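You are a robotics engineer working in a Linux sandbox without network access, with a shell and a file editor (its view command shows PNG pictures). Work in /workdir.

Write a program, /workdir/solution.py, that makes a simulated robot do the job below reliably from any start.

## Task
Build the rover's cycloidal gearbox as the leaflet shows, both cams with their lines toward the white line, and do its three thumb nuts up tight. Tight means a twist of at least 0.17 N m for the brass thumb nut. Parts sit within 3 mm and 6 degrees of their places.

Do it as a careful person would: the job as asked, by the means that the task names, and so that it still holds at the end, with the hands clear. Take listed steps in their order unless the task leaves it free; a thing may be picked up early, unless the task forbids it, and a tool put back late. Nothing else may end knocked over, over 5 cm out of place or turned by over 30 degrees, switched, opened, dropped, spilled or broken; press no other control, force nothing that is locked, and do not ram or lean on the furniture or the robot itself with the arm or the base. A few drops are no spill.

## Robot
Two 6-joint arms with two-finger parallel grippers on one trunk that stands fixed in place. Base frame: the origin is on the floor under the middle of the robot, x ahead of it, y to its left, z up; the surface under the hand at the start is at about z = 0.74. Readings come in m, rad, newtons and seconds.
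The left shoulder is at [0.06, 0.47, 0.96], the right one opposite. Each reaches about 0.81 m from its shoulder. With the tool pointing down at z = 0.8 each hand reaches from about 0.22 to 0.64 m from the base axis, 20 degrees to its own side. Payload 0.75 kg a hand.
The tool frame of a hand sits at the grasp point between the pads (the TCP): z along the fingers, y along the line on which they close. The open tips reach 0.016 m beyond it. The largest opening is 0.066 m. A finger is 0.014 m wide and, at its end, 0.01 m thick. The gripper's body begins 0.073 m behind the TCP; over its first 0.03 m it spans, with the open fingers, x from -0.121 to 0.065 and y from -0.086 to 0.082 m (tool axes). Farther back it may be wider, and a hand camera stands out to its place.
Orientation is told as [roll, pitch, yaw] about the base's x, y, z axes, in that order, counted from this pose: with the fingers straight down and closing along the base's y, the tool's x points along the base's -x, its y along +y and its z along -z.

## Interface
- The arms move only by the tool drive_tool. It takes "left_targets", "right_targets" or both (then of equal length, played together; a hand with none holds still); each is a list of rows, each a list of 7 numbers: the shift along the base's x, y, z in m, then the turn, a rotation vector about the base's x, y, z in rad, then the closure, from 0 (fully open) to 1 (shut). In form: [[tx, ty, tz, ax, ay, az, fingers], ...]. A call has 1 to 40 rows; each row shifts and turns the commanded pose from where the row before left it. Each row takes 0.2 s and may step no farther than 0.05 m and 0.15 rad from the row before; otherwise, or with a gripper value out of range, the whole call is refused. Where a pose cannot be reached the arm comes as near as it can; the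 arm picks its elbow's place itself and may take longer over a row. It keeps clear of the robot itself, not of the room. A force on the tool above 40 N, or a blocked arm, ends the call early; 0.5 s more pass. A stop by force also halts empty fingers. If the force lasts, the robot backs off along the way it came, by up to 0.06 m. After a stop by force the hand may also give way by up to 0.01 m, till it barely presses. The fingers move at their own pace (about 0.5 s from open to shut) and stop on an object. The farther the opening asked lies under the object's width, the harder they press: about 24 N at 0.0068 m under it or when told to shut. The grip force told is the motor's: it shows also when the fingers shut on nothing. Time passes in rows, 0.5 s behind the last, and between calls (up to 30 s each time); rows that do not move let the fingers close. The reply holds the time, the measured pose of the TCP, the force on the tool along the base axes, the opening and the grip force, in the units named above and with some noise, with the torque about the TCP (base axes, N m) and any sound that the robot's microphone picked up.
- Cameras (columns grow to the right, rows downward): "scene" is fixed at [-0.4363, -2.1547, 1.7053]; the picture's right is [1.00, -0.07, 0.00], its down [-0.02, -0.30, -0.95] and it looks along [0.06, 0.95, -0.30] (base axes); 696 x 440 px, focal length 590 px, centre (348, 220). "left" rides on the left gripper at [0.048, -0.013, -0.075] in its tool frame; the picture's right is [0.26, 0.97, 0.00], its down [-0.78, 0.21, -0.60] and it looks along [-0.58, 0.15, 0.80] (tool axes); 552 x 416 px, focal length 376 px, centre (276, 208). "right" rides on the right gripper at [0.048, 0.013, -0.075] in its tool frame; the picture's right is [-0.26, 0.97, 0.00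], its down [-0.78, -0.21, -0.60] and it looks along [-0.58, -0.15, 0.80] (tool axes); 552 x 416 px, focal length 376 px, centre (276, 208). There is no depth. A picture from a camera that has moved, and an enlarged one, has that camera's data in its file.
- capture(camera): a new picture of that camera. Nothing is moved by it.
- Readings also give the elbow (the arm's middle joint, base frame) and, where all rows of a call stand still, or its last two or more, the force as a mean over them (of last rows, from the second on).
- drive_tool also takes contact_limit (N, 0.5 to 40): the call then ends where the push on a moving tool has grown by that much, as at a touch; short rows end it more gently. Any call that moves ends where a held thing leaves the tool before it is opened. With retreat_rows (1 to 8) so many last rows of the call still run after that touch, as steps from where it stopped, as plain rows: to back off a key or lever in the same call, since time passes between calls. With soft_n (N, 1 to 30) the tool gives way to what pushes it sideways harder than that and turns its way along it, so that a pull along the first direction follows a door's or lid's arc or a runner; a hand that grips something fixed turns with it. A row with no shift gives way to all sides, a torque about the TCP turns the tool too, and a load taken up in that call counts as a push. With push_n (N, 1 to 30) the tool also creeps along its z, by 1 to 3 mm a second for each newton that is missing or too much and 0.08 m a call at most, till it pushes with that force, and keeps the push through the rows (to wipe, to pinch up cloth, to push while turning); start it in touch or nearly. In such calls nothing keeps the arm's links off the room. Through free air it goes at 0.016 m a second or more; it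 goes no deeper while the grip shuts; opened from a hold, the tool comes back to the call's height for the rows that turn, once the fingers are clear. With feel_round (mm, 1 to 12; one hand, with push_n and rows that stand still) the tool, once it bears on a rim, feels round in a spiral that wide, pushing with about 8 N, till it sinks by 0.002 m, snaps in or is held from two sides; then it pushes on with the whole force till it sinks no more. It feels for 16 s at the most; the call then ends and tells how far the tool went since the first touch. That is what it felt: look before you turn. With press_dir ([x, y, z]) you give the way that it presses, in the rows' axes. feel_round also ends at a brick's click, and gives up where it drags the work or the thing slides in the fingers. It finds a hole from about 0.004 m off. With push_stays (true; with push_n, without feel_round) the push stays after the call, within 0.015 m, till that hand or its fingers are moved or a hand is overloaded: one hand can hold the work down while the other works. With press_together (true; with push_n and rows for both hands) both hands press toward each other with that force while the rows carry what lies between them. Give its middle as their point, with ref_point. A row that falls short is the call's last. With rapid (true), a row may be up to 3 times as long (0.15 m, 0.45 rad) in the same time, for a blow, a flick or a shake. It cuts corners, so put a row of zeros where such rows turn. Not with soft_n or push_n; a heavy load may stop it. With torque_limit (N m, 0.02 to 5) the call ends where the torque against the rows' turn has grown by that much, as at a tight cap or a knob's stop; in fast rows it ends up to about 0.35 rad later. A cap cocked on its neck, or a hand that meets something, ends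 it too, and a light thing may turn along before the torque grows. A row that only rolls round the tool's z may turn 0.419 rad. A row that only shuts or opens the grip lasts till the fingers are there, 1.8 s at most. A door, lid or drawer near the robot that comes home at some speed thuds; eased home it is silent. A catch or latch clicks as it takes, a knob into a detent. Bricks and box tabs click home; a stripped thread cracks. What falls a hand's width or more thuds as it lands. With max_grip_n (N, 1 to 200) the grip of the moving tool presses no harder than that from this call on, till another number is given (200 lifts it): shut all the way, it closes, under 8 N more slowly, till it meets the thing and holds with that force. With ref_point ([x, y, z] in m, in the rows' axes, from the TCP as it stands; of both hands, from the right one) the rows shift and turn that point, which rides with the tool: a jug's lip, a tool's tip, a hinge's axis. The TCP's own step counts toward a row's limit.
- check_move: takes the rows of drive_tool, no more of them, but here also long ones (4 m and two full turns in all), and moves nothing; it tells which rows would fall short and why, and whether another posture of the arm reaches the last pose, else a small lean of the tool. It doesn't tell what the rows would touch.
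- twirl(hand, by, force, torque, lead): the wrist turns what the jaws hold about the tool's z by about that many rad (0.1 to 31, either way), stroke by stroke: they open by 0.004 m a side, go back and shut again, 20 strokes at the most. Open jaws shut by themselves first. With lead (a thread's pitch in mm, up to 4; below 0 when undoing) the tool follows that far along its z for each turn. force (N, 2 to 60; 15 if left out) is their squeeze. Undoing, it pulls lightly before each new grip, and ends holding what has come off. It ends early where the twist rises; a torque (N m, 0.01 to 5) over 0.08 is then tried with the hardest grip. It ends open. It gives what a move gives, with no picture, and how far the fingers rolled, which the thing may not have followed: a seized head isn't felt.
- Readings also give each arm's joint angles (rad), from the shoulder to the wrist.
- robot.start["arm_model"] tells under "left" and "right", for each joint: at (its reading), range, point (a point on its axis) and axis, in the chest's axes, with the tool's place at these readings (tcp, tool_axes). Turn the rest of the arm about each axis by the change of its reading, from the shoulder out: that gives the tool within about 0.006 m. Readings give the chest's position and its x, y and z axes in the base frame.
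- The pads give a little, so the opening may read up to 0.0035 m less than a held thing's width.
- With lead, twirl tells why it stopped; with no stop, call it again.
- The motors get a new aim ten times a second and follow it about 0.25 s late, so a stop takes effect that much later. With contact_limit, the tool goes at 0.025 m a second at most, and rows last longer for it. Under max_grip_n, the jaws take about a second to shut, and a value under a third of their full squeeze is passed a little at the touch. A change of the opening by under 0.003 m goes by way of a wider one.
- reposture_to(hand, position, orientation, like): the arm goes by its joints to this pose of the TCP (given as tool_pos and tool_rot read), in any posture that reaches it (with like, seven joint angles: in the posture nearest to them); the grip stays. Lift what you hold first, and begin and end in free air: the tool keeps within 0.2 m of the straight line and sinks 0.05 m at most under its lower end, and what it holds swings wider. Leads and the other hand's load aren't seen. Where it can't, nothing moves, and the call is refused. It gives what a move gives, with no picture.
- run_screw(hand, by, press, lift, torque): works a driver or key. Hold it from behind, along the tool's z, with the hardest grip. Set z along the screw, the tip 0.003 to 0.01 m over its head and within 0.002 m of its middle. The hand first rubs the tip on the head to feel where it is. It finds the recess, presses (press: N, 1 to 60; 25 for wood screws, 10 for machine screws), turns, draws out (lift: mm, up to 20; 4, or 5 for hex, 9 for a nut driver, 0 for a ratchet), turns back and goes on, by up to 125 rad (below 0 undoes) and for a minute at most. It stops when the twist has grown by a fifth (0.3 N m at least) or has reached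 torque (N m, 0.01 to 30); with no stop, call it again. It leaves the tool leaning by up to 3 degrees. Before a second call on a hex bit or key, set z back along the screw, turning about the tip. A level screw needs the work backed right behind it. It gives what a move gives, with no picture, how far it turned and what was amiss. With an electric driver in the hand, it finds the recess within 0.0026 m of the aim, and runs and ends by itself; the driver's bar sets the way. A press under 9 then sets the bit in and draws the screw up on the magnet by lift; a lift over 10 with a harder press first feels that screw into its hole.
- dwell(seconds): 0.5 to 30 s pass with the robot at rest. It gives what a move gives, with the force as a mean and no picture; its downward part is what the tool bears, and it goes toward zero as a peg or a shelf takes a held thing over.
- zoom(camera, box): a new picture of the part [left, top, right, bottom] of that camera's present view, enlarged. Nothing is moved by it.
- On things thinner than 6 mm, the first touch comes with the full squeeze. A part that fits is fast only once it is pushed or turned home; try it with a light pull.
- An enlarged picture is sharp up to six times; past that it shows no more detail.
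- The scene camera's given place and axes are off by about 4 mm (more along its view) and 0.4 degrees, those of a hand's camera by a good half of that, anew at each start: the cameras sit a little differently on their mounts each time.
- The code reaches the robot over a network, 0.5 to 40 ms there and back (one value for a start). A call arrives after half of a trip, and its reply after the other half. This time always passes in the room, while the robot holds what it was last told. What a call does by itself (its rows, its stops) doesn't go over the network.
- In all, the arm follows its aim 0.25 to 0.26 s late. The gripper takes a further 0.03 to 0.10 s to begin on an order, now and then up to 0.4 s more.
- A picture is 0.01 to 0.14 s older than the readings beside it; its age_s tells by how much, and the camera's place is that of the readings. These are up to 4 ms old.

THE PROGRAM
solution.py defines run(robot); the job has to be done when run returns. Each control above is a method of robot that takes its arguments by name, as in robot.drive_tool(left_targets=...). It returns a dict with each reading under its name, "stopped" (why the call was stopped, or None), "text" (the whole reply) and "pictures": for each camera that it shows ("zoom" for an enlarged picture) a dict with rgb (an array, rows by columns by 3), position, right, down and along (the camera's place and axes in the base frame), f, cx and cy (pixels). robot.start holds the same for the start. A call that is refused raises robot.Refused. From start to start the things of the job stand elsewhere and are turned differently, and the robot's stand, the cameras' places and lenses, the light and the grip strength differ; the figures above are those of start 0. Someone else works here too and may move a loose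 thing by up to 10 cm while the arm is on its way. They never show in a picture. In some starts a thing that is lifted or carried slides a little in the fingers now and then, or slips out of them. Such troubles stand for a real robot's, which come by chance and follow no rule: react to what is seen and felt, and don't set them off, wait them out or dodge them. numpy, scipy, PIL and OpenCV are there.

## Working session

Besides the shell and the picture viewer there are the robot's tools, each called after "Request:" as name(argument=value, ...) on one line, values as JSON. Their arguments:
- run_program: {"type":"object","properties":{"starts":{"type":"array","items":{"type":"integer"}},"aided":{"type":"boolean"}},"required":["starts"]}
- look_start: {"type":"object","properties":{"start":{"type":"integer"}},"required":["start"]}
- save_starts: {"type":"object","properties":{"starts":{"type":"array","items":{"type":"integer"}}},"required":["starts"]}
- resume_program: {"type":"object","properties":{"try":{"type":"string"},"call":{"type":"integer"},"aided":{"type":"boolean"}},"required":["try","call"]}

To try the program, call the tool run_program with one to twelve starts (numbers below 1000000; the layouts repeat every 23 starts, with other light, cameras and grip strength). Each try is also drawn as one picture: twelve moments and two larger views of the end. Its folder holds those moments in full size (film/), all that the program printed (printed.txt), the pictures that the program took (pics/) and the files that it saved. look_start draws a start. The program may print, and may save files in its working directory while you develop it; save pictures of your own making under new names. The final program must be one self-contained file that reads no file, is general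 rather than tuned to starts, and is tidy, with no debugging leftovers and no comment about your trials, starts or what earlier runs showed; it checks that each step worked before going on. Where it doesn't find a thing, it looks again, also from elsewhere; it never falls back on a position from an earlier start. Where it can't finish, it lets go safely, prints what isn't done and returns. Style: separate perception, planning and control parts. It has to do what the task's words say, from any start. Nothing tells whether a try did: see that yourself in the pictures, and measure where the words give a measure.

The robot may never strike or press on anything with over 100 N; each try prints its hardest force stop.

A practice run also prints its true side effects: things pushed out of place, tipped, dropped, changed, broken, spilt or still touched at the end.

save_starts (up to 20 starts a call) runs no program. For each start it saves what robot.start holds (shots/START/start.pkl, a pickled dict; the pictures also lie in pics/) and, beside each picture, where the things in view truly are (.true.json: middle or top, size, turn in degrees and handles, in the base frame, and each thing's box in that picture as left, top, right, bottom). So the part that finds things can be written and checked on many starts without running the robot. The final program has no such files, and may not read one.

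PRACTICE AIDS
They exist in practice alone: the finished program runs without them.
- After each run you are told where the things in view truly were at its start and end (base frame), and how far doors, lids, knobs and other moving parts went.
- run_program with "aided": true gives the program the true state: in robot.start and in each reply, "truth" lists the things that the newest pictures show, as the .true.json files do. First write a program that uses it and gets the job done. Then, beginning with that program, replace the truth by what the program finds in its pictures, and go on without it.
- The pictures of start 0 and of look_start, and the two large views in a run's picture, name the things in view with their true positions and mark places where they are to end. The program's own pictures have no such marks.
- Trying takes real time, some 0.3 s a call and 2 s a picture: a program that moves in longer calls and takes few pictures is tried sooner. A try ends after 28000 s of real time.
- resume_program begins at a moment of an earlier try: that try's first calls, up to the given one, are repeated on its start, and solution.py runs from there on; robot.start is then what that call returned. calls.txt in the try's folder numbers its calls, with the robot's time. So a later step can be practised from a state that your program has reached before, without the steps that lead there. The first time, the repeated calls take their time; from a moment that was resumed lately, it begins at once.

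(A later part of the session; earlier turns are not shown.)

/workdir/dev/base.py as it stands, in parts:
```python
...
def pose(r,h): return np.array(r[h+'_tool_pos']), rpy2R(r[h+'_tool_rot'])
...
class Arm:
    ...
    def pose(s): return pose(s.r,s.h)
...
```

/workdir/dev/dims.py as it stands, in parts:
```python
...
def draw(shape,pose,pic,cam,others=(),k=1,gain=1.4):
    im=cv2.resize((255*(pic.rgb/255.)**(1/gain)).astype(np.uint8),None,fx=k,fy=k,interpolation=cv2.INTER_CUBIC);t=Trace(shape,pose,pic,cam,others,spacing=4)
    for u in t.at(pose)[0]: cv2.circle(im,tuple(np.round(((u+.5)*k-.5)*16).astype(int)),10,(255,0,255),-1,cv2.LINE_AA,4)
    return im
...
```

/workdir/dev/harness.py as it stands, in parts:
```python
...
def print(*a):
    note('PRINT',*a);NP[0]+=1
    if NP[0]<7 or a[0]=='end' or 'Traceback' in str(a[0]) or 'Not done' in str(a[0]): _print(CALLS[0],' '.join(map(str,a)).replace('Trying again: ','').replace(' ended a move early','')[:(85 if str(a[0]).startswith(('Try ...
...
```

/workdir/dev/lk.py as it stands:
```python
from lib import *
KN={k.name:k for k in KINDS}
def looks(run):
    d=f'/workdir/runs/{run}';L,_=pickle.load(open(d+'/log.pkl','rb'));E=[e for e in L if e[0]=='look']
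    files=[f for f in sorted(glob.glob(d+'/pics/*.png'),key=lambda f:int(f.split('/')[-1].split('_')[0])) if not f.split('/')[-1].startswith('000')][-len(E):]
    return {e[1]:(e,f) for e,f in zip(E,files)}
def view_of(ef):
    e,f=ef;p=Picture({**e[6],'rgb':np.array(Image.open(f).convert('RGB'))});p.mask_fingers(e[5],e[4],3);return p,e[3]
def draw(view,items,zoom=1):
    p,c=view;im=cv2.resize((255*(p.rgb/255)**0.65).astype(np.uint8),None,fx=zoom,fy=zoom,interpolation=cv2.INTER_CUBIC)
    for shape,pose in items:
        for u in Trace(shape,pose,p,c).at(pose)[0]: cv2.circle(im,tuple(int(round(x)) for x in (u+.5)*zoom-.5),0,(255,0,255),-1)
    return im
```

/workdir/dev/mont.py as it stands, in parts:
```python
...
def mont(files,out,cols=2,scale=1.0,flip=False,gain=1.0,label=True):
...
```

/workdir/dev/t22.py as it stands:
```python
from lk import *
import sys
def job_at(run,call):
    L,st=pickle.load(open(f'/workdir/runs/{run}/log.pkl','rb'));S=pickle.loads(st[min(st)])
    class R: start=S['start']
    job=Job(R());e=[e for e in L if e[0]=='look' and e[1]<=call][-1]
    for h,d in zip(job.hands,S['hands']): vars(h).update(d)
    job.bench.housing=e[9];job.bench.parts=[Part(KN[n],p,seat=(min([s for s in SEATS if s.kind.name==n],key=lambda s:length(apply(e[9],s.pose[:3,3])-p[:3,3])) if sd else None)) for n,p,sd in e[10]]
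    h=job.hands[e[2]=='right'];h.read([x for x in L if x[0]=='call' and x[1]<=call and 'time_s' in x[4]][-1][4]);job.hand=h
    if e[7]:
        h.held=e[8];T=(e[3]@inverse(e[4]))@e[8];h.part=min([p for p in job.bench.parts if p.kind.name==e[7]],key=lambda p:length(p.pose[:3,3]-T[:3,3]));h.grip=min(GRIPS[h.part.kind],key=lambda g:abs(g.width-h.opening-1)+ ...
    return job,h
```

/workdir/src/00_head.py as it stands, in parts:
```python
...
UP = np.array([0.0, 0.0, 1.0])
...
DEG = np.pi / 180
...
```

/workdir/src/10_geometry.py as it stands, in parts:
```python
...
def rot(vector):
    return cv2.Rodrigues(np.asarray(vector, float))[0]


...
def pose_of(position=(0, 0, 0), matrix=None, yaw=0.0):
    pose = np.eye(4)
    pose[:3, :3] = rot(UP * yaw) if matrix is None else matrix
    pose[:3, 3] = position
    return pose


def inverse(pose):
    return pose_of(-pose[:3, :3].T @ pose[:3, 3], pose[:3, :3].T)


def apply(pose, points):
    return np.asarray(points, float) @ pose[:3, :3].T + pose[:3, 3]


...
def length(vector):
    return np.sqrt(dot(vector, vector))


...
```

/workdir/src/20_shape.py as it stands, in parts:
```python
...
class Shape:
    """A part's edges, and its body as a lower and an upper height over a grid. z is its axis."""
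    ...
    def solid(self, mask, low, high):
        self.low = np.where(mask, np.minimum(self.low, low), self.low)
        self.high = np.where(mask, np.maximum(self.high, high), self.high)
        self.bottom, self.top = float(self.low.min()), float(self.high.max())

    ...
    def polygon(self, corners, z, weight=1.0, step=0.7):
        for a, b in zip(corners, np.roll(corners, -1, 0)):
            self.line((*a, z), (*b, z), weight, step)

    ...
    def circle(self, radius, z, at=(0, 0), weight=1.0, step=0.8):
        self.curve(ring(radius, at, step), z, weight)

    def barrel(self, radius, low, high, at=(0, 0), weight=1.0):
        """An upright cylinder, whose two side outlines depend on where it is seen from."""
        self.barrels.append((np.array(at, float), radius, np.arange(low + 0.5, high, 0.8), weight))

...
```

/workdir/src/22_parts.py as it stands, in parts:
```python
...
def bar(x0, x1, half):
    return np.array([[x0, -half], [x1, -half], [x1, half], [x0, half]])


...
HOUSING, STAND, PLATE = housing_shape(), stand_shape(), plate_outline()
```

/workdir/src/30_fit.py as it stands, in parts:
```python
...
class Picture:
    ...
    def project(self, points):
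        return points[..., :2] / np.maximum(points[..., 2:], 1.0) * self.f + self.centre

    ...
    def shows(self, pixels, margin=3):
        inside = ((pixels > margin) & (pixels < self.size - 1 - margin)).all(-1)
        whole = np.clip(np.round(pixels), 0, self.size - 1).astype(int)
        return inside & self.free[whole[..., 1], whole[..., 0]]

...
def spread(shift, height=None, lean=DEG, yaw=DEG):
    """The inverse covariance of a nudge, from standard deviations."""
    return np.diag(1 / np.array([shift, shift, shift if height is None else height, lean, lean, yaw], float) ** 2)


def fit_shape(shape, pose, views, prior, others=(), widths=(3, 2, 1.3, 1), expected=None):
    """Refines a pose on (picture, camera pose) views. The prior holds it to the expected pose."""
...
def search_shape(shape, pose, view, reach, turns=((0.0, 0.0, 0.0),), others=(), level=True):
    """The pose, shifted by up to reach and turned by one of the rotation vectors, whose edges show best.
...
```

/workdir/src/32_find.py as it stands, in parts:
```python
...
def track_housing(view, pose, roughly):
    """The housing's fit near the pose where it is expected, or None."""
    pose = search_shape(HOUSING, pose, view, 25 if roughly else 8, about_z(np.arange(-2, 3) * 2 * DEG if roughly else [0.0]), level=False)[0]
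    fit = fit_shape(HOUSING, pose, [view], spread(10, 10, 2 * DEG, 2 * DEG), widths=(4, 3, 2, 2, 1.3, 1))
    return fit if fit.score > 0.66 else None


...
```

View /workdir/pics/a.png

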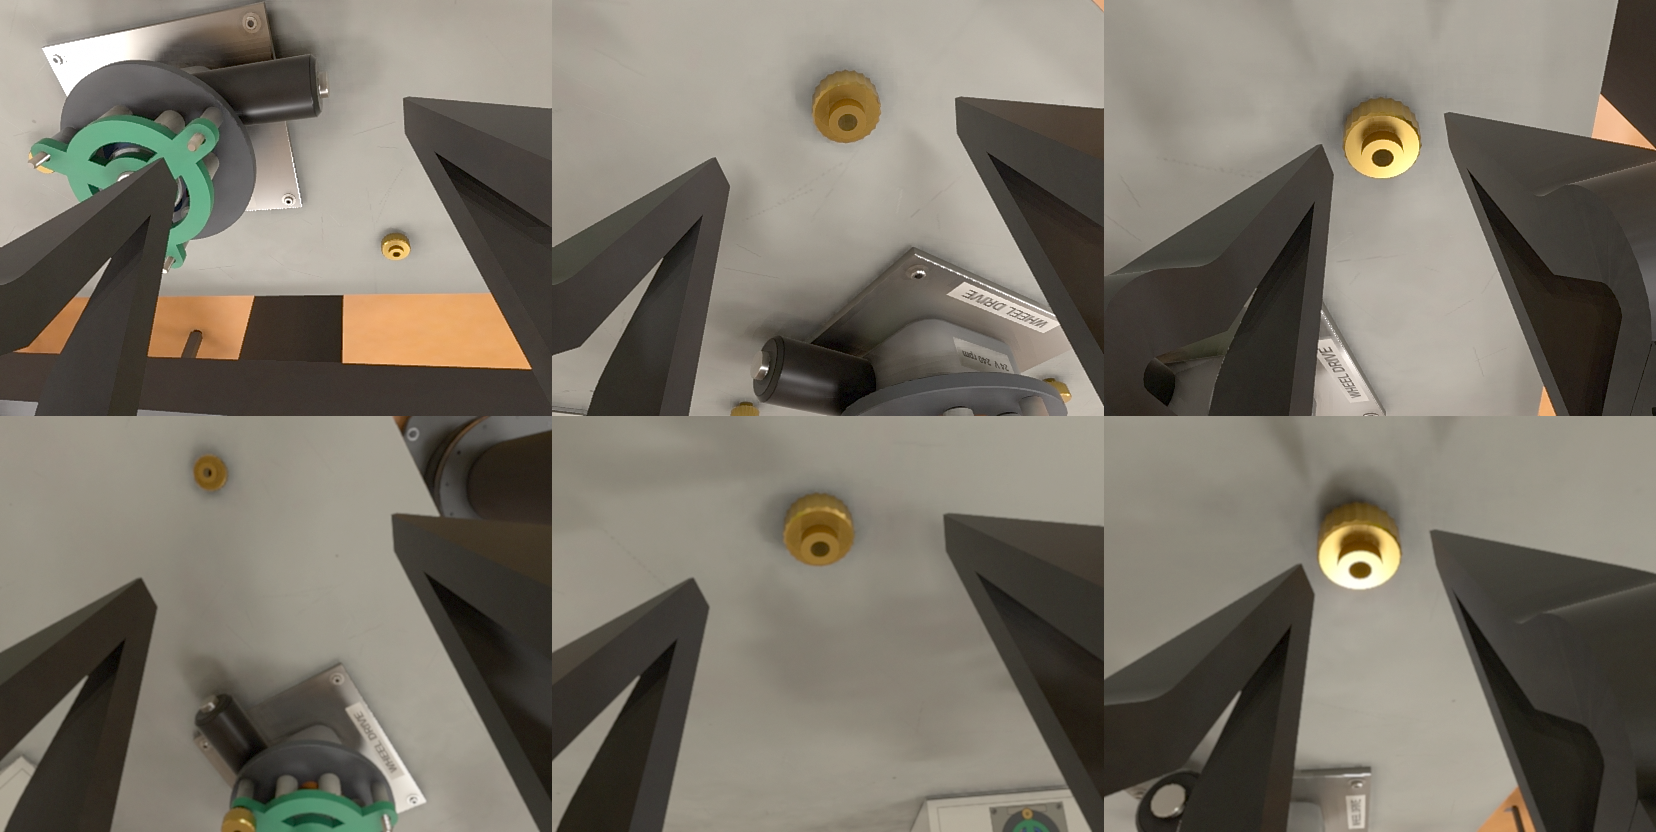

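```bash
cd /workdir; cat > dev/sl.py <<'E'
import sys,glob,collections,numpy as np
N=collections.Counter();S=collections.defaultdict(list)
for r in sys.argv[1:]:
  for d in sorted(glob.glob(f'/workdir/runs/{r}_start*')):
    k=None
    for l in open(d+'/notes.txt'):
        w=l.replace('[',' ').replace(']',' ').split()
        if len(w)<2: continue
        if w[1]=='MOVE': k=w[2] if w[2] not in('turning','reseat') else None;n=0
        elif k and w[1]=='held':
            n+=1
            if n==1: N[k]+=1
            v=np.array(w[4:10],float)
            if n==2 and (np.linalg.norm(v[:3])>1.5 or np.linalg.norm(v[3:])>3): S[k].append('%s/%s:%.0f,%.0f,%.0f°'%(r[1:],d.split('start')[1],v[0],v[2],v[4]))
        elif k and 'left the tool' in l: S[k].append('%s/%s:OUT'%(r[1:],d.split('start')[1]))
for k in N: print(k,N[k],' '.join(S[k]))
E
python dev/sl.py 033 038 039
```

```text
gold 40 
ball 59 38/8:0,2,-0° 39/33:0,3,-0°
orange 47 33/8:OUT 38/0:OUT 39/33:0,0,1°
red 36 38/9:2,1,0°
blue 33 38/7:OUT 38/9:OUT
roller 202 33/9:1,2,0° 38/3:-1,1,-2° 38/8:1,1,-0° 39/3:2,-2,4°
output 27 33/8:1,3,-4° 38/0:2,4,-0° 38/4:0,5,-2° 38/8:1,6,-3° 38/9:2,-1,1° 39/27:1,2,-0° 39/33:1,4,-1°
cover 28 33/2:1,4,4° 33/9:1,2,2° 38/4:1,2,2° 39/33:OUT 39/33:OUT
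thumb 54 33/0:OUT 39/2:OUT 39/28:OUT 39/33:OUT
```

```bash
cd /workdir/dev; cat > t26.py <<'E'
from t22 import *
def stand(fx,fy,ft,my,mz,mr,x0,x1):
    s=Shape(130,1.0);s.solid(s.r<0.3,-0.1,0.1)
    for z in(-56,-56+ft): s.polygon(bar(-fx,fx,fy),z,step=1.5)
    return s
def motor(mr,x0,x1):
    s=Shape(20,0.5);s.solid(s.r<mr-0.5,x0,x1-0.5);s.barrel(mr,x0,x1);s.circle(mr,x1);return s
run='039_start28';K=looks(run);ims=[];H=K[max(K)][0][9]
cs=[c for c in K if c<100]
M=H@pose_of((0,30,-33),rot([0,np.pi/2,0]))
sel=[]
for c in cs:
    e=K[c][0];v=view_of(K[c]);cam=apply(inverse(H),v[1][:3,3]);u=v[0].project(apply(inverse(v[1])@H,[90,30,-33]))
    if v[0].shows(u,40): sel.append((c,cam.round()))
print(sel)
for c,_ in sel[:: max(1,len(sel)//6)][:6]:
    v=view_of(K[c]);f=track_housing(v,H,True)
    if f: ims.append(draw(v,[(stand(85,80,4,0,0,0,0,0),f.pose),(motor(19,30,110),f.pose@inverse(H)@M)]))
mont(ims,'/workdir/pics/a.png',3,label=False)
E
python t26.py
```

```text
[(8, array([ 50., -44., 324.])), (15, array([ 104., -129.,  177.])), (17, array([ 263., -162.,  256.])), (21, array([-71., -93., 203.])), (24, array([ 17., -57., 211.])), (26, array([ 73., -96., 161.])), (30, array([148., -89., 250.])), (37, array([249., -52., 259.])), (54, array([ -14., -164.,  250.])), (56, array([-178.,  -51.,  237.])), (58, array([-107., -122.,  174.])), (61, array([-130., -282.,  257.])), (65, array([-118.,   73.,  179.])), (72, array([-114.,    8.,  238.])), (75, array([-75., -91., 161.])), (79, array([-196.,  -57.,  251.])), (81, array([-202.,   53.,  220.]))]
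```

View /workdir/pics/a.png

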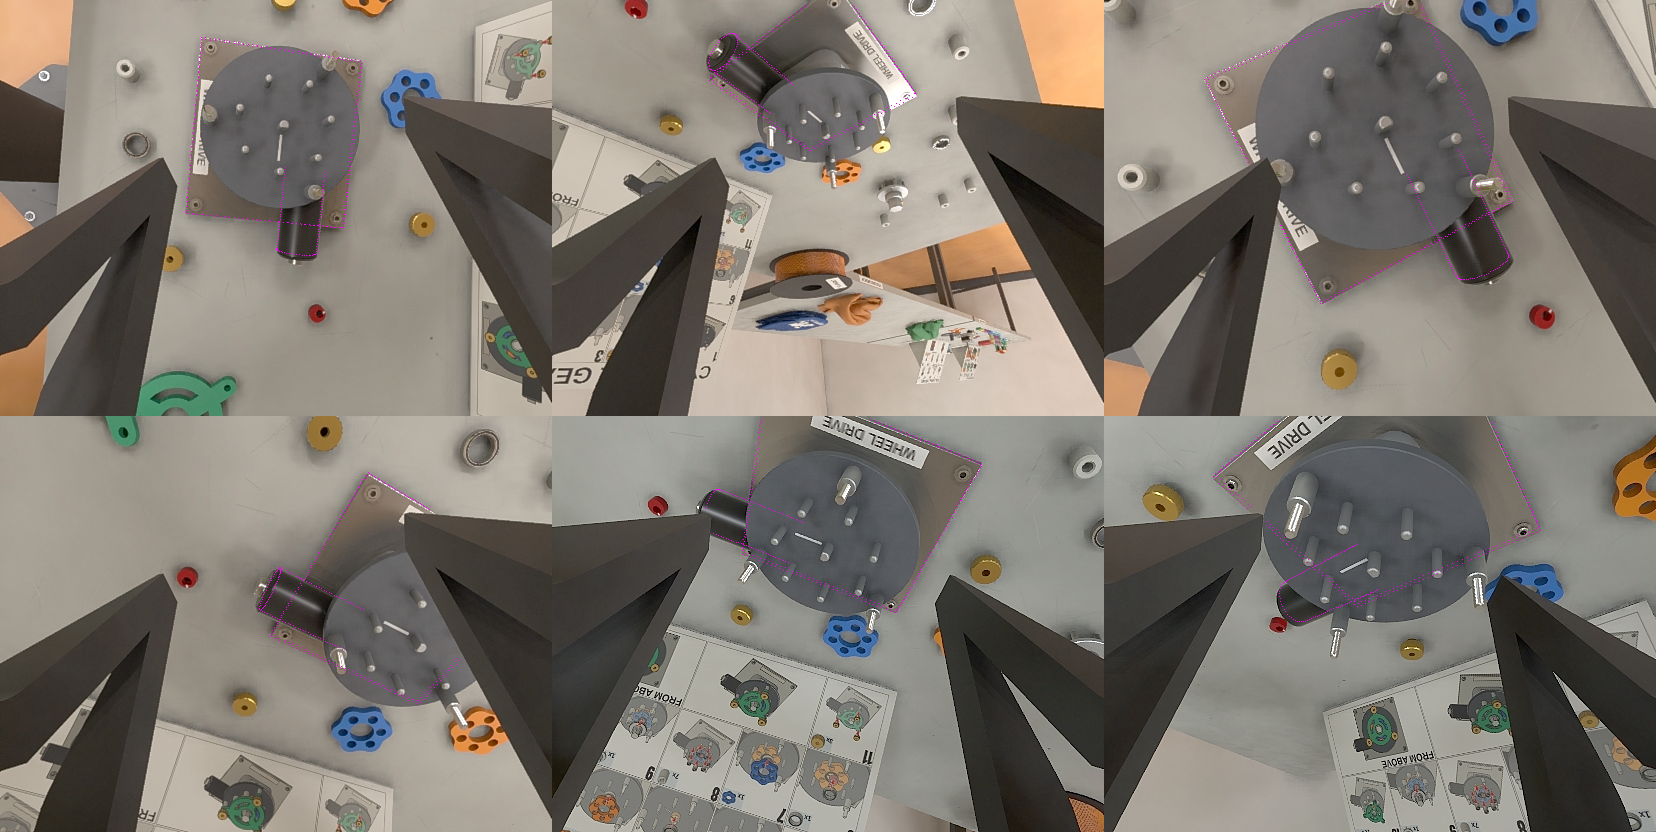

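```bash
cd /workdir/dev; cat > t23.py <<'E'
from t22 import *
def foot(fx,fy):
    s=Shape(130,1.0);s.solid(s.r<0.3,-0.1,0.1);s.polygon(bar(-fx,fx,fy),0,step=1.5);return s
def motor(mr,x0,x1):
    s=Shape(20,0.5);s.solid(s.r<mr-0.5,x0,x1-0.5);s.barrel(mr,x0,x1-3);s.circle(mr-2,x1);return s
V=[]
for run in('039_start28','039_start6'):
    K=looks(run);H=K[max(K)][0][9]
    for c in [c for c in K if c<82]:
        v=view_of(K[c]);f=track_housing(v,H,True) if K[c][0][5]>60 else None
        if f and f.count>300: V.append((v[0],inverse(f.pose)@v[1]))
print(len(V))
for fx,fy in((85,80),(84,79),(86,81)):
    f=fit_shape(foot(fx,fy),pose_of((0,0,-52)),V,spread(3,3,.01*DEG,.01*DEG),[(HOUSING,np.eye(4))]);print(fx,f.score,f.pose[:3,3])
for r in(17,18,19,20):
    f=fit_shape(motor(r,60,113),pose_of((0,30,-33),rot([0,np.pi/2,0])),V,spread(3,3,.01*DEG,.01*DEG),[(HOUSING,np.eye(4))]);print(r,f.score,f.pose[:3,3])
E
python t23.py
```

```text
52
85 0.8654587735121476 [  0.23   0.3  -51.28]
84 0.8362394011341191 [  0.08   0.03 -49.43]
86 0.7319082645453346 [  0.06   0.44 -53.38]
17 0.38107456479822016 [ -0.29  30.36 -33.3 ]
18 0.6118942568715329 [ -0.61  30.13 -29.64]
19 0.8011867169145592 [ -0.43  29.95 -29.08]
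20 0.6415076457714943 [ -0.46  29.25 -29.95]
```

```bash
cd /workdir/dev; cat > t23.py <<'E'
from t22 import *
def nut(rc=6.5,hc=5.5,rs=11.3,rk=12.2,rh=3.3):
    s=Shape(12.5,0.1)
    s.solid((s.r<11.8)&(s.r>3.45),hc+1,15);s.solid((s.r<11.2)&(s.r>3.45),hc,16);s.solid((s.r<rc-.15)&(s.r>3.45),0,16)
    s.circle(11.3,16,step=.5);s.circle(rh,16,weight=1.5,step=.4);s.circle(rk-.1,hc+1,weight=.4);s.barrel(rk,hc+1,15,weight=.5)
    s.circle(rs,hc,step=.5);s.circle(rc,0,step=.5);s.circle(rh,0,weight=1.5,step=.4);s.barrel(rc,0,hc);s.circle(rc,hc,weight=.5)
    return s
V=[]
for run,cs in (('039_start28',(431,434,436)),('039_start33',(1215,1217,1221,1223)),('039_start2',(757,759))):
    K=looks(run)
    for c in cs:
        if c in K:
            e=K[c][0];v=view_of(K[c]);P=min([p for n,p,s in e[10] if n=='thumb nut'],key=lambda p:length(p[:3,3]-(v[1]@inverse(e[4]))[:3,3]))
            P=pose_of(P[:3,3]*[1,1,0]+UP*756,rot([0,np.pi,0]));P=search_shape(nut(),P,v,8)[0];V.append((v,P))
def test(**k):
    s=nut(**k);F=[fit_shape(s,P,[v],spread(5,1,.5*DEG,1*DEG)) for v,P in V];print(k,np.round([f.score for f in F],2),np.mean([f.score for f in F]).round(3),np.mean([f.pose[2,3] for f in F]).round(1));return s,F
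for k in ({},{'rc':6},{'rc':7},{'hc':5},{'hc':6},{'hc':6.5},{'rs':11.7},{'rs':11}): s,F=test(**k)
s,F=test(rc=6,hc=6)
ims=[]
for (v,P),f in list(zip(V,F))[:8:2]:
    u=v[0].project(apply(inverse(v[1])@f.pose,[0,0,8])).astype(int)*3;ims.append(draw(v,[(s,f.pose)],3)[max(u[1]-170,0):u[1]+170,u[0]-170:u[0]+170])
mont(ims,'/workdir/pics/a.png',4,label=False)
E
python t23.py
```

```text
{} [0.89 0.84 0.86 0.83 0.83 0.72 0.74] 0.814 758.0
{'rc': 6} [0.77 0.78 0.79 0.72 0.65 0.68 0.69] 0.727 758.4
{'rc': 7} [0.64 0.79 0.74 0.71 0.63 0.71 0.7 ] 0.706 758.4
{'hc': 5} [0.91 0.88 0.88 0.9  0.87 0.81 0.82] 0.867 758.0
{'hc': 6} [0.81 0.79 0.79 0.75 0.8  0.69 0.62] 0.748 758.2
{'hc': 6.5} [0.64 0.67 0.69 0.68 0.55 0.64 0.47] 0.62 757.9
{'rs': 11.7} [0.88 0.82 0.88 0.74 0.81 0.69 0.7 ] 0.788 755.8
{'rs': 11} [0.73 0.85 0.78 0.86 0.75 0.71 0.74] 0.772 759.6
{'rc': 6, 'hc': 6} [0.77 0.71 0.68 0.6  0.56 0.65 0.63] 0.657 758.8
```

View /workdir/pics/a.png

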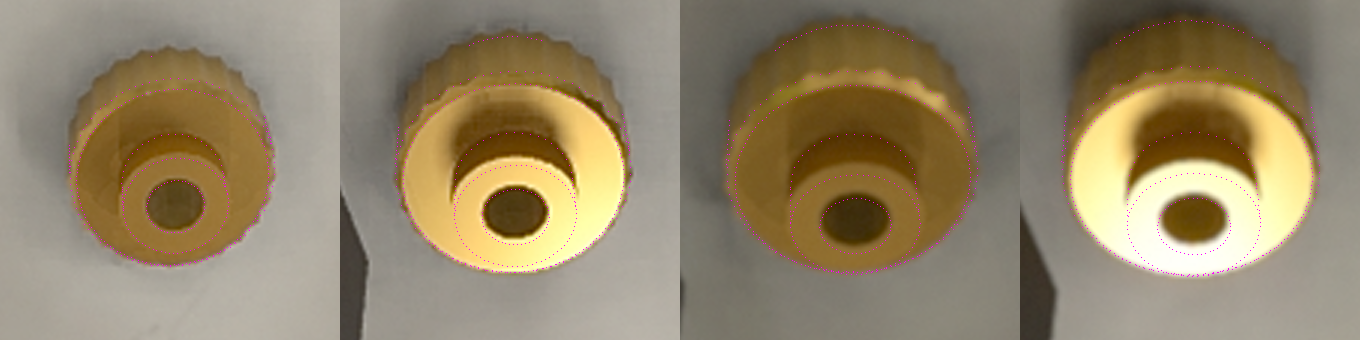

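```bash
cd /workdir && ls && wc -l src/* && ls dev
```

```text
dev
pics
runs
shots
solution.py
src
start0
    28 src/00_head.py
    65 src/10_geometry.py
   104 src/20_shape.py
   183 src/22_parts.py
    52 src/24_kinds.py
   188 src/30_fit.py
    81 src/32_find.py
   140 src/34_parts_find.py
    54 src/36_calibration.py
    99 src/40_linkage.py
    92 src/42_room.py
   271 src/44_plan.py
   186 src/50_arm.py
   254 src/52_hand.py
   247 src/60_job.py
  2044 total
an1.py
an10.py
an11.py
an12.py
an13.py
an14.py
an2.py
an3.py
an4.py
an5.py
an6.py
an7.py
an8.py
an9.py
base.py
base2.py
build.py
c1.py
det0.py
dims.py
dims2.py
ed.py
fake.py
fing.py
fr.py
fr2.py
fr3.py
h008.pkl
h008b.pkl
harness.py
kin0.py
lay0.pkl
lay10.pkl
lay11.pkl
lay2.pkl
lay3.pkl
lay5.pkl
lay6.pkl
lay7.pkl
lay8.pkl
lay9.pkl
layouts.py
lays.pkl
lib.py
lk.py
mk.py
mont.py
ns.py
nt.sh
pk.py
plot.py
sl.py
src_a
sv.py
t1.py
t10.py
t11.py
t12.py
t13.py
t14.py
t15.py
t16.py
t17.py
t18.py
t19.py
t2.py
t20.py
t21.py
t22.py
t23.py
t24.py
t25.py
t26.py
t3.py
t4.py
t5.py
t6.py
t7.py
t8.py
t9.py
tq.py
tw.py
x1.py
x10.py
x2.py
x3.py
x4.py
x5.py
x6.py
x7.py
x8.py
x9.py
```

```bash
cd /workdir && cat src/00_head* src/10_geometry* src/20_shape* src/22_parts* src/24_kinds*
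```

```text
"""Builds the cycloidal gearbox with two soft-jointed arms and their hand cameras.

Lengths are in mm and angles in rad, except at the robot's interface. A pose is a 4 x 4 matrix.
The file has five parts: geometry, shapes, perception, planning and control.
"""
import itertools
from dataclasses import dataclass

import cv2
import numpy as np
from scipy import ndimage

cv2.setNumThreads(1)

TABLE_Z = 740.0
UP = np.array([0.0, 0.0, 1.0])
TURN = 2 * np.pi
DEG = np.pi / 180


class Trouble(Exception):
    """A step did not work out; its text says what was seen or felt."""


class Stopped(Trouble):
    """The robot ended a move early."""


# ======================================================================================
# Geometry
# ======================================================================================

def rot(vector):
    return cv2.Rodrigues(np.asarray(vector, float))[0]


def rotvec(matrix):
    return cv2.Rodrigues(np.ascontiguousarray(matrix[:3, :3]))[0].ravel()


def pose_of(position=(0, 0, 0), matrix=None, yaw=0.0):
    pose = np.eye(4)
    pose[:3, :3] = rot(UP * yaw) if matrix is None else matrix
    pose[:3, 3] = position
    return pose


def inverse(pose):
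    return pose_of(-pose[:3, :3].T @ pose[:3, 3], pose[:3, :3].T)


def apply(pose, points):
    return np.asarray(points, float) @ pose[:3, :3].T + pose[:3, 3]


def nudged(pose, step):
    """The pose shifted by step[:3] and turned about its own origin by step[3:], in the outer axes."""
    return pose_of(pose[:3, 3] + step[:3], rot(step[3:]) @ pose[:3, :3])


def shifted(pose, shift):
    return pose_of(pose[:3, 3] + shift, pose[:3, :3])


def difference(pose, start):
    """The step that nudges start into pose."""
    return np.r_[pose[:3, 3] - start[:3, 3], rotvec(pose[:3, :3] @ start[:3, :3].T)]


def yaw_of(pose):
    return np.arctan2(pose[1, 0] - pose[0, 1], pose[0, 0] + pose[1, 1])


def lean_of(pose):
    return np.arccos(np.clip(pose[2, 2], -1, 1))


def wrap(angle, period=TURN):
    return (angle + period / 2) % period - period / 2


def polar(radius, angle):
    return np.stack([radius * np.cos(angle), radius * np.sin(angle)], -1)


def length(vector):
    return np.sqrt(dot(vector, vector))


def dot(a, b):
    return np.einsum("...i,...i", a, b)


# ======================================================================================
# Shapes: what the parts look like and the room that they take
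# ======================================================================================

class Shape:
    """A part's edges, and its body as a lower and an upper height over a grid. z is its axis."""

    def __init__(self, radius, cell=0.2):
        self.radius, self.cell = radius, cell
        ticks = np.arange(-radius - 1, radius + 1 + cell / 2, cell, dtype=np.float32)
        self.corner = ticks[0]
        self.x, self.y = np.meshgrid(ticks, ticks, indexing="ij")
        self.r = np.hypot(self.x, self.y)
        self.low, self.high = np.full_like(self.r, np.inf), np.full_like(self.r, -np.inf)
        self.points, self.tangents, self.weights = np.zeros((0, 3)), np.zeros((0, 3)), np.zeros(0)
        self.barrels = []
        self.bottom, self.top = np.inf, -np.inf
        self.levels = None

    def solid(self, mask, low, high):
        self.low = np.where(mask, np.minimum(self.low, low), self.low)
        self.high = np.where(mask, np.maximum(self.high, high), self.high)
        self.bottom, self.top = float(self.low.min()), float(self.high.max())

    def within(self, outline):
        mask = np.zeros(self.r.shape, np.uint8)
        cv2.fillPoly(mask, [np.round((outline[:, ::-1] - self.corner) / self.cell * 16).astype(np.int32)], 1, shift=4)
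        return ndimage.binary_erosion(mask)

    def line(self, start, end, weight=1.0, step=0.7):
        start, end = np.array(start, float), np.array(end, float)
        count = max(2, int(length(end - start) / step))
        share = (np.arange(count) + 0.5) / count
        self._edge(start + share[:, None] * (end - start), np.tile(end - start, (count, 1)), weight)

    def polygon(self, corners, z, weight=1.0, step=0.7):
        for a, b in zip(corners, np.roll(corners, -1, 0)):
            self.line((*a, z), (*b, z), weight, step)

    def curve(self, outline, z, weight=1.0, keep=slice(None)):
        points = np.c_[outline, np.full(len(outline), z)]
        self._edge(points[keep], (np.roll(points, -1, 0) - np.roll(points, 1, 0))[keep], weight)

    def circle(self, radius, z, at=(0, 0), weight=1.0, step=0.8):
        self.curve(ring(radius, at, step), z, weight)

    def barrel(self, radius, low, high, at=(0, 0), weight=1.0):
        """An upright cylinder, whose two side outlines depend on where it is seen from."""
        self.barrels.append((np.array(at, float), radius, np.arange(low + 0.5, high, 0.8), weight))

    def _edge(self, points, tangents, weight):
        self.points = np.vstack([self.points, points])
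        self.tangents = np.vstack([self.tangents, tangents / length(tangents)[:, None]])
        self.weights = np.r_[self.weights, np.full(len(points), weight)]

    def edges_from(self, eye):
        """Points, tangents and weights of all edges, for an eye in the part's frame."""
        points, tangents, weights = [self.points], [self.tangents], [self.weights]
        for at, radius, heights, weight in self.barrels:
            way = eye[:2] - at
            if length(way) > 1.5 * radius:
                for side in (-1, 1):
                    xy = at + polar(radius, np.arctan2(way[1], way[0]) + side * np.arccos(radius / length(way)))
                    points.append(np.c_[np.tile(xy, (len(heights), 1)), heights])
                    tangents.append(np.tile(UP, (len(heights), 1)))
                    weights.append(np.full(len(heights), weight))
        return np.vstack(points), np.vstack(tangents), np.concatenate(weights)

    def contains(self, points):
        i, j = (np.clip(((points[..., k] - self.corner) / self.cell + 0.5).astype(int), 0, len(self.r) - 1) for k in (0, 1))
        return (points[..., 2] > self.low[i, j] + 0.05) & (points[..., 2] < self.high[i, j] - 0.05)

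    def room(self, points):
        """How far the points are from the body and all that is under it; a gap from above counts threefold."""
        if self.levels is None:
            self.levels = [(top, ndimage.distance_transform_edt(self.high < top) * self.cell)
                           for top in np.unique(self.high[self.high > -np.inf])]
        inside = np.clip(points[..., :2], self.corner, -self.corner - self.cell)
        i, j = np.moveaxis(((inside - self.corner) / self.cell + 0.5).astype(int), -1, 0)
        beyond = np.maximum(length(points[..., :2]) - length(inside), 0)
        return np.min([np.hypot(aside[i, j] + beyond, 3 * np.maximum(points[..., 2] - top, 0)) for top, aside in self.levels], 0)

    def hides(self, points, eye):
        """Which of the points the body hides from the eye; all are in the part's frame."""
        rays = eye - points
        rays /= length(rays)[:, None]
        to_middle = UP * (self.bottom + self.top) / 2 - points
        along = (to_middle * rays).sum(1)
        half = np.sqrt(np.maximum(self.radius ** 2 + (self.top - self.bottom) ** 2 / 4 - length(to_middle) ** 2 + along ** 2, 0))
        rise = np.where(abs(rays[:, 2]) < 1e-6, 1e-6, rays[:, 2])
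        planes = np.sort((np.array([[self.bottom], [self.top]]) - points[:, 2]) / rise, 0)
        near = np.maximum(np.maximum(along - half, planes[0]), 0.6)
        far = np.minimum(along + half, planes[1])
        hidden, test = np.zeros(len(points), bool), far > near
        if test.any():
            steps = near[test, None] + (far - near)[test, None] * np.linspace(0, 1, 48) ** 1.5
            hidden[test] = self.contains(points[test, None] + steps[..., None] * rays[test, None]).any(1)
        return hidden


def ring(radius, at=(0, 0), step=0.8):
    return at + polar(radius, np.linspace(0, TURN, max(12, int(TURN * radius / step)), endpoint=False))


PLATE_Z = TABLE_Z + 56.0
ECCENTRIC = 2.5
LAYER = 8.0
PINS = polar(38.0, np.arange(7) * TURN / 7)
STUDS = polar(60.0, 30 * DEG + np.arange(3) * TURN / 3)
DRIVE_HOLES = polar(20.0, np.arange(6) * TURN / 6)
SHOULDER_Z, STUD_TOP = 22.4, 43.9
TIP_X, TIP_Z = 3.6, 15.6


def d_outline(radius, flat, x=0.0):
    outline = ring(radius, step=0.5)
    return np.c_[np.minimum(outline[:, 0], flat) + x, outline[:, 1]]


def bar(x0, x1, half):
    return np.array([[x0, -half], [x1, -half], [x1, half], [x0, half]])


def housing_shape():
    """The plate with its shaft, pins and studs. The origin is the shaft's foot; x runs along the white line."""
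    shape = Shape(70, 0.25)
    shape.solid(shape.r < 68.6, -7.4, 0)
    shape.circle(68.95, -0.6)
    shape.circle(68.95, -7.4, weight=0.6)
    shape.polygon(bar(5.9, 28.0, 1.05), 0.1, weight=2)
    for at in PINS:
        shape.solid(np.hypot(shape.x - at[0], shape.y - at[1]) < 2.8, 0, 20.6)
        shape.barrel(3, 0, 19.8, at)
        shape.circle(3, 0, at, 0.7)
        shape.circle(3, 19.9, at)
    for at in STUDS:
        distance = np.hypot(shape.x - at[0], shape.y - at[1])
        shape.solid(distance < 5.8, 0, SHOULDER_Z - 0.4)
        shape.solid(distance < 2.75, 0, STUD_TOP - 0.4)
        shape.barrel(6, 0, SHOULDER_Z - 0.5, at)
        shape.circle(6, 0, at, 0.7)
        shape.circle(6, SHOULDER_Z - 0.5, at)
        shape.barrel(2.92, SHOULDER_Z, STUD_TOP - 1, at)
        shape.circle(2.05, STUD_TOP, at, 0.6)
    shaft = d_outline(4, 2.55)
    shape.solid(shape.within(shaft), 0, 15.2)
    shape.curve(shaft, 0, 0.7)
    shape.curve(shaft, 15.15)
    shape.barrel(4, 0, 15, weight=0.5)
    return shape


def stand_shape():
    """The foot and the motor under the housing's plate, in the housing's frame."""
    shape = Shape(130, 1.0)
    shape.solid((abs(shape.x) < 88) & (abs(shape.y) < 83), -56, -46)
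    shape.solid((shape.x > 0) & (shape.x < 120) & (abs(shape.y - 30) < 21), -50, -12)
    return shape


def cam_shape(hole_x, line_from):
    shape, hole = Shape(8.7, 0.1), d_outline(4.3, 2.82, hole_x)
    shape.solid((shape.r < 8.5) & ~ndimage.binary_dilation(shape.within(hole), iterations=3), 0, LAYER)
    shape.circle(8.6, LAYER, step=0.5)
    shape.circle(8.6, 0, step=0.5)
    shape.barrel(8.6, 0, LAYER)
    shape.curve(hole, LAYER)
    shape.polygon(bar(line_from, 8.15, 0.8), LAYER + 0.1, step=0.5)
    return shape


def bearing_shape():
    shape = Shape(12.7, 0.1)
    shape.solid((shape.r < 12.45) & (shape.r > 9.0), 0.8, LAYER - 0.85)
    shape.solid((shape.r < 11.7) & (shape.r > 9.8), 0, LAYER)
    for radius, z, weight in ((12.55, 7.15, 0.6), (12.55, 0.7, 0.6), (10.0, 8, 1), (11.45, 8, 1), (8.87, 7.2, 0.6), (8.87, 0.8, 0.6)):
        shape.circle(radius, z, weight=weight, step=0.6)
    shape.barrel(12.55, 0.8, 7.2)
    return shape


def disc_shape(valley):
    """A six-lobed cycloid with a valley at this angle; the drive holes begin on x."""
    t = np.linspace(0, TURN, 264, endpoint=False)
    path, normal = 38 * np.exp(1j * t) - ECCENTRIC * np.exp(7j * t), 38 * np.exp(1j * t) - 7 * ECCENTRIC * np.exp(7j * t)
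    rim = (path - 8.4 * normal / abs(normal)) * np.exp(1j * valley)
    shape, outline = Shape(32.2, 0.15), np.c_[rim.real, rim.imag]
    body = shape.within(outline) & (shape.r > 13.0)
    for z in (0, LAYER):
        shape.curve(outline, z)
        shape.circle(12.85, z)
        for at in DRIVE_HOLES:
            shape.circle(5.4, z, at, 1 if z else 0.5)
            body &= np.hypot(shape.x - at[0], shape.y - at[1]) > 5.55
    shape.solid(body, 0, LAYER)
    return shape


def roller_shape():
    shape = Shape(8.1, 0.1)
    shape.solid((shape.r < 7.9) & (shape.r > 3.4), 1.4, 20.5)
    shape.solid((shape.r < 6.4) & (shape.r > 4.4), 0, 22)
    for radius, z, weight in ((8, 20.5, 1), (8, 1.4, 1), (6.5, 22, 0.6), (4.3, 22, 0.6), (3.3, 21, 1.3)):
        shape.circle(radius, z, weight=weight, step=0.5)
    shape.barrel(8, 1.5, 20.5)
    return shape


def hub_shape():
    shape, hexagon = Shape(25.7, 0.15), polar(10.9, np.arange(6) * TURN / 6)
    shape.solid(shape.r < 25.35, 14.9, 18.7)
    shape.solid(shape.r < 12.7, 14.9, 28.7)
    shape.solid(shape.within(hexagon), 14.9, 45.6)
    for radius, z, weight in ((25.5, 14.9, 1), (25.5, 18.75, 1), (24.85, 19.4, 0.5), (12.85, 19.4, 0.6), (12.85, 28.7, 0.7)):
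        shape.circle(radius, z, weight=weight)
    shape.barrel(12.85, 19.4, 28.7)
    shape.polygon(hexagon * 0.955, 46, 2)
    for corner in hexagon:
        shape.line((*corner, 31), (*corner, 45))
    for at in DRIVE_HOLES:
        shape.solid(np.hypot(shape.x - at[0], shape.y - at[1]) < 2.35, 0.3, 15)
        shape.barrel(2.5, 1.5, 15, at, 1.5)
    return shape


def cover_shape():
    """Two rings and three arms; the first arm lies along x."""
    shape = Shape(69.2, 0.25)
    body = (shape.r < 46.9) & (shape.r > 34.3) | (shape.r < 23.4)
    for angle in np.arange(3) * TURN / 3:
        turn = rot(UP * angle)[:2, :2]
        u, v = (turn[0, k] * shape.x + turn[1, k] * shape.y for k in (0, 1))
        body = (body | (np.hypot(u - np.clip(u, 0, 60), v) < 8.8)) & (np.hypot(u - 60, v) > 3.7)
        for z in (0, LAYER):
            shape.circle(3.5, z, turn @ [60, 0], 1.5 if z else 0.5)
            shape.curve((polar(9, np.linspace(-1.5, 1.5, 34)) + [60, 0]) @ turn.T, z, keep=slice(1, -1))
            for side, (start, end) in itertools.product((-9, 9), ((23, 32), (47.5, 59))):
                shape.line((*turn @ [start, side], z), (*turn @ [end, side], z))
            for radius, gap in ((47.15, 0.21), (34.05, 0.29), (23.6, 0.42)):
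                shape.curve(polar(radius, angle + np.linspace(gap, TURN / 3 - gap, int(radius * 2))), z, keep=slice(1, -1))
    shape.circle(14.6, 0)
    shape.circle(14.6, LAYER)
    shape.solid(body & (shape.r > 14.85), 0, LAYER)
    return shape


def nut_shape():
    shape = Shape(12.5, 0.1)
    shape.solid((shape.r < 11.8) & (shape.r > 3.45), 5.5, 15)
    shape.solid((shape.r < 11.2) & (shape.r > 3.45), 5.5, 16)
    shape.solid((shape.r < 6.5) & (shape.r > 3.45), 0, 16)
    shape.circle(11.3, 16, step=0.5)
    shape.circle(3.3, 16, weight=1.5, step=0.4)
    shape.circle(12.1, 5.5, weight=0.4)
    shape.barrel(12.2, 6.5, 15, weight=0.5)
    return shape


def finger_corners(opening, side, depth):
    """The corners of one wedge-shaped finger in the tool frame, from its tip back by depth."""
    return np.array([[x, side * (opening / 2 + y), TIP_Z - d] for d in (0, depth)
                     for x in (TIP_X - 5 - 0.348 * d, TIP_X + 5 + 0.198 * d) for y in (0.05 + 0.094 * d, 1.7 + 0.442 * d)])


def finger_outline(opening, eye):
    """The edges of both fingers' ends that stand against the background."""
    shape = Shape(1)
    shape.solid(shape.r < 0.3, -0.1, 0.1)
    for side in (-1, 1):
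        corners = finger_corners(opening, side, 22)
        rays = corners - eye
        hull = cv2.convexHull((rays[:, :2] / rays[:, 2:]).astype(np.float32), returnPoints=False).ravel()
        for a, b in zip(hull, np.roll(hull, -1)):
            if min(a, b) < 4:
                shape.line(corners[a], corners[b], 2 if max(a, b) < 4 else 1)
    return shape


def plate_outline():
    shape = Shape(1)
    shape.solid(shape.r < 0.3, -0.1, 0.1)
    shape.circle(68.95, -0.6)
    return shape


HOUSING, STAND, PLATE = housing_shape(), stand_shape(), plate_outline()


@dataclass(eq=False)
class Kind:
    """A kind of part. It looks the same when turned by period (0 if round)."""
    name: str
    count: int
    shape: Shape
    period: float
    face: float         # the height of the face that it is found by
    rings: tuple        # the radii of that face's round edges
    tint: tuple         # that face's log red over green, blue over green and green, all over the table's
    tint_spread: tuple

    def __post_init__(self):
        flat = ndimage.binary_erosion(abs(self.shape.high - self.face) < 0.8, iterations=int(0.6 / self.shape.cell))
        spots = np.c_[self.shape.x[flat], self.shape.y[flat], self.shape.high[flat]]
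        self.face_points = spots[np.linspace(0, len(spots) - 1, 150).astype(int)]


GOLD_CAM = Kind("gold cam", 1, cam_shape(-ECCENTRIC, 0.7), TURN, 8, (8.6,), (0.24, -0.6, -0.35), (0.2, 0.42, 0.75))
RED_CAM = Kind("red cam", 1, cam_shape(ECCENTRIC, 5.8), TURN, 8, (8.6,), (1.25, 0.06, -1.3), (0.7, 0.25, 0.8))
BEARING = Kind("ball bearing", 2, bearing_shape(), 0, 8, (8.9, 12.4), (0.04, -0.04, -0.42), (0.14, 0.14, 0.6))
ORANGE_DISC = Kind("orange disc", 1, disc_shape(0.0), TURN / 6, 8, (12.85, 31), (0.52, -1.0, -0.25), (0.33, 0.6, 0.45))
BLUE_DISC = Kind("blue disc", 1, disc_shape(TURN / 12), TURN / 6, 8, (12.85, 31), (-0.52, 0.52, -0.43), (0.35, 0.3, 0.45))
ROLLER = Kind("roller", 7, roller_shape(), 0, 22, (3.4, 7.7), (0, 0, 0.35), (0.1, 0.1, 0.27))
HUB = Kind("output hub", 1, hub_shape(), TURN / 6, 18.7, (25.3,), (0.01, 0.01, -0.05), (0.12, 0.13, 0.7))
COVER = Kind("cover", 1, cover_shape(), TURN / 3, 8, (14.6, 23.6, 34, 47.1), (-0.78, -0.24, -0.07), (0.48, 0.22, 0.45))
NUT = Kind("thumb nut", 3, nut_shape(), 0, 16, (3.3, 11.5), (0.26, -0.72, -0.15), (0.22, 0.42, 0.7))
KINDS = (GOLD_CAM, RED_CAM, BEARING, ORANGE_DISC, BLUE_DISC, ROLLER, HUB, COVER, NUT)


@dataclass(eq=False)
class Seat:
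    """Where a part belongs in the housing's frame.

    Coming down, it meets what it fits on at the height mouth. The last stretch, thread, has to be screwed."""
    kind: Kind
    pose: np.ndarray
    mouth: float
    thread: float


@dataclass(eq=False)
class Part:
    kind: Kind
    pose: np.ndarray
    score: float = 0.0
    seat: Seat = None
    staged: bool = False    # whether it has been set down once already for a better grip
    turned: float = 0.0     # how far the fingers have turned it on its thread
```

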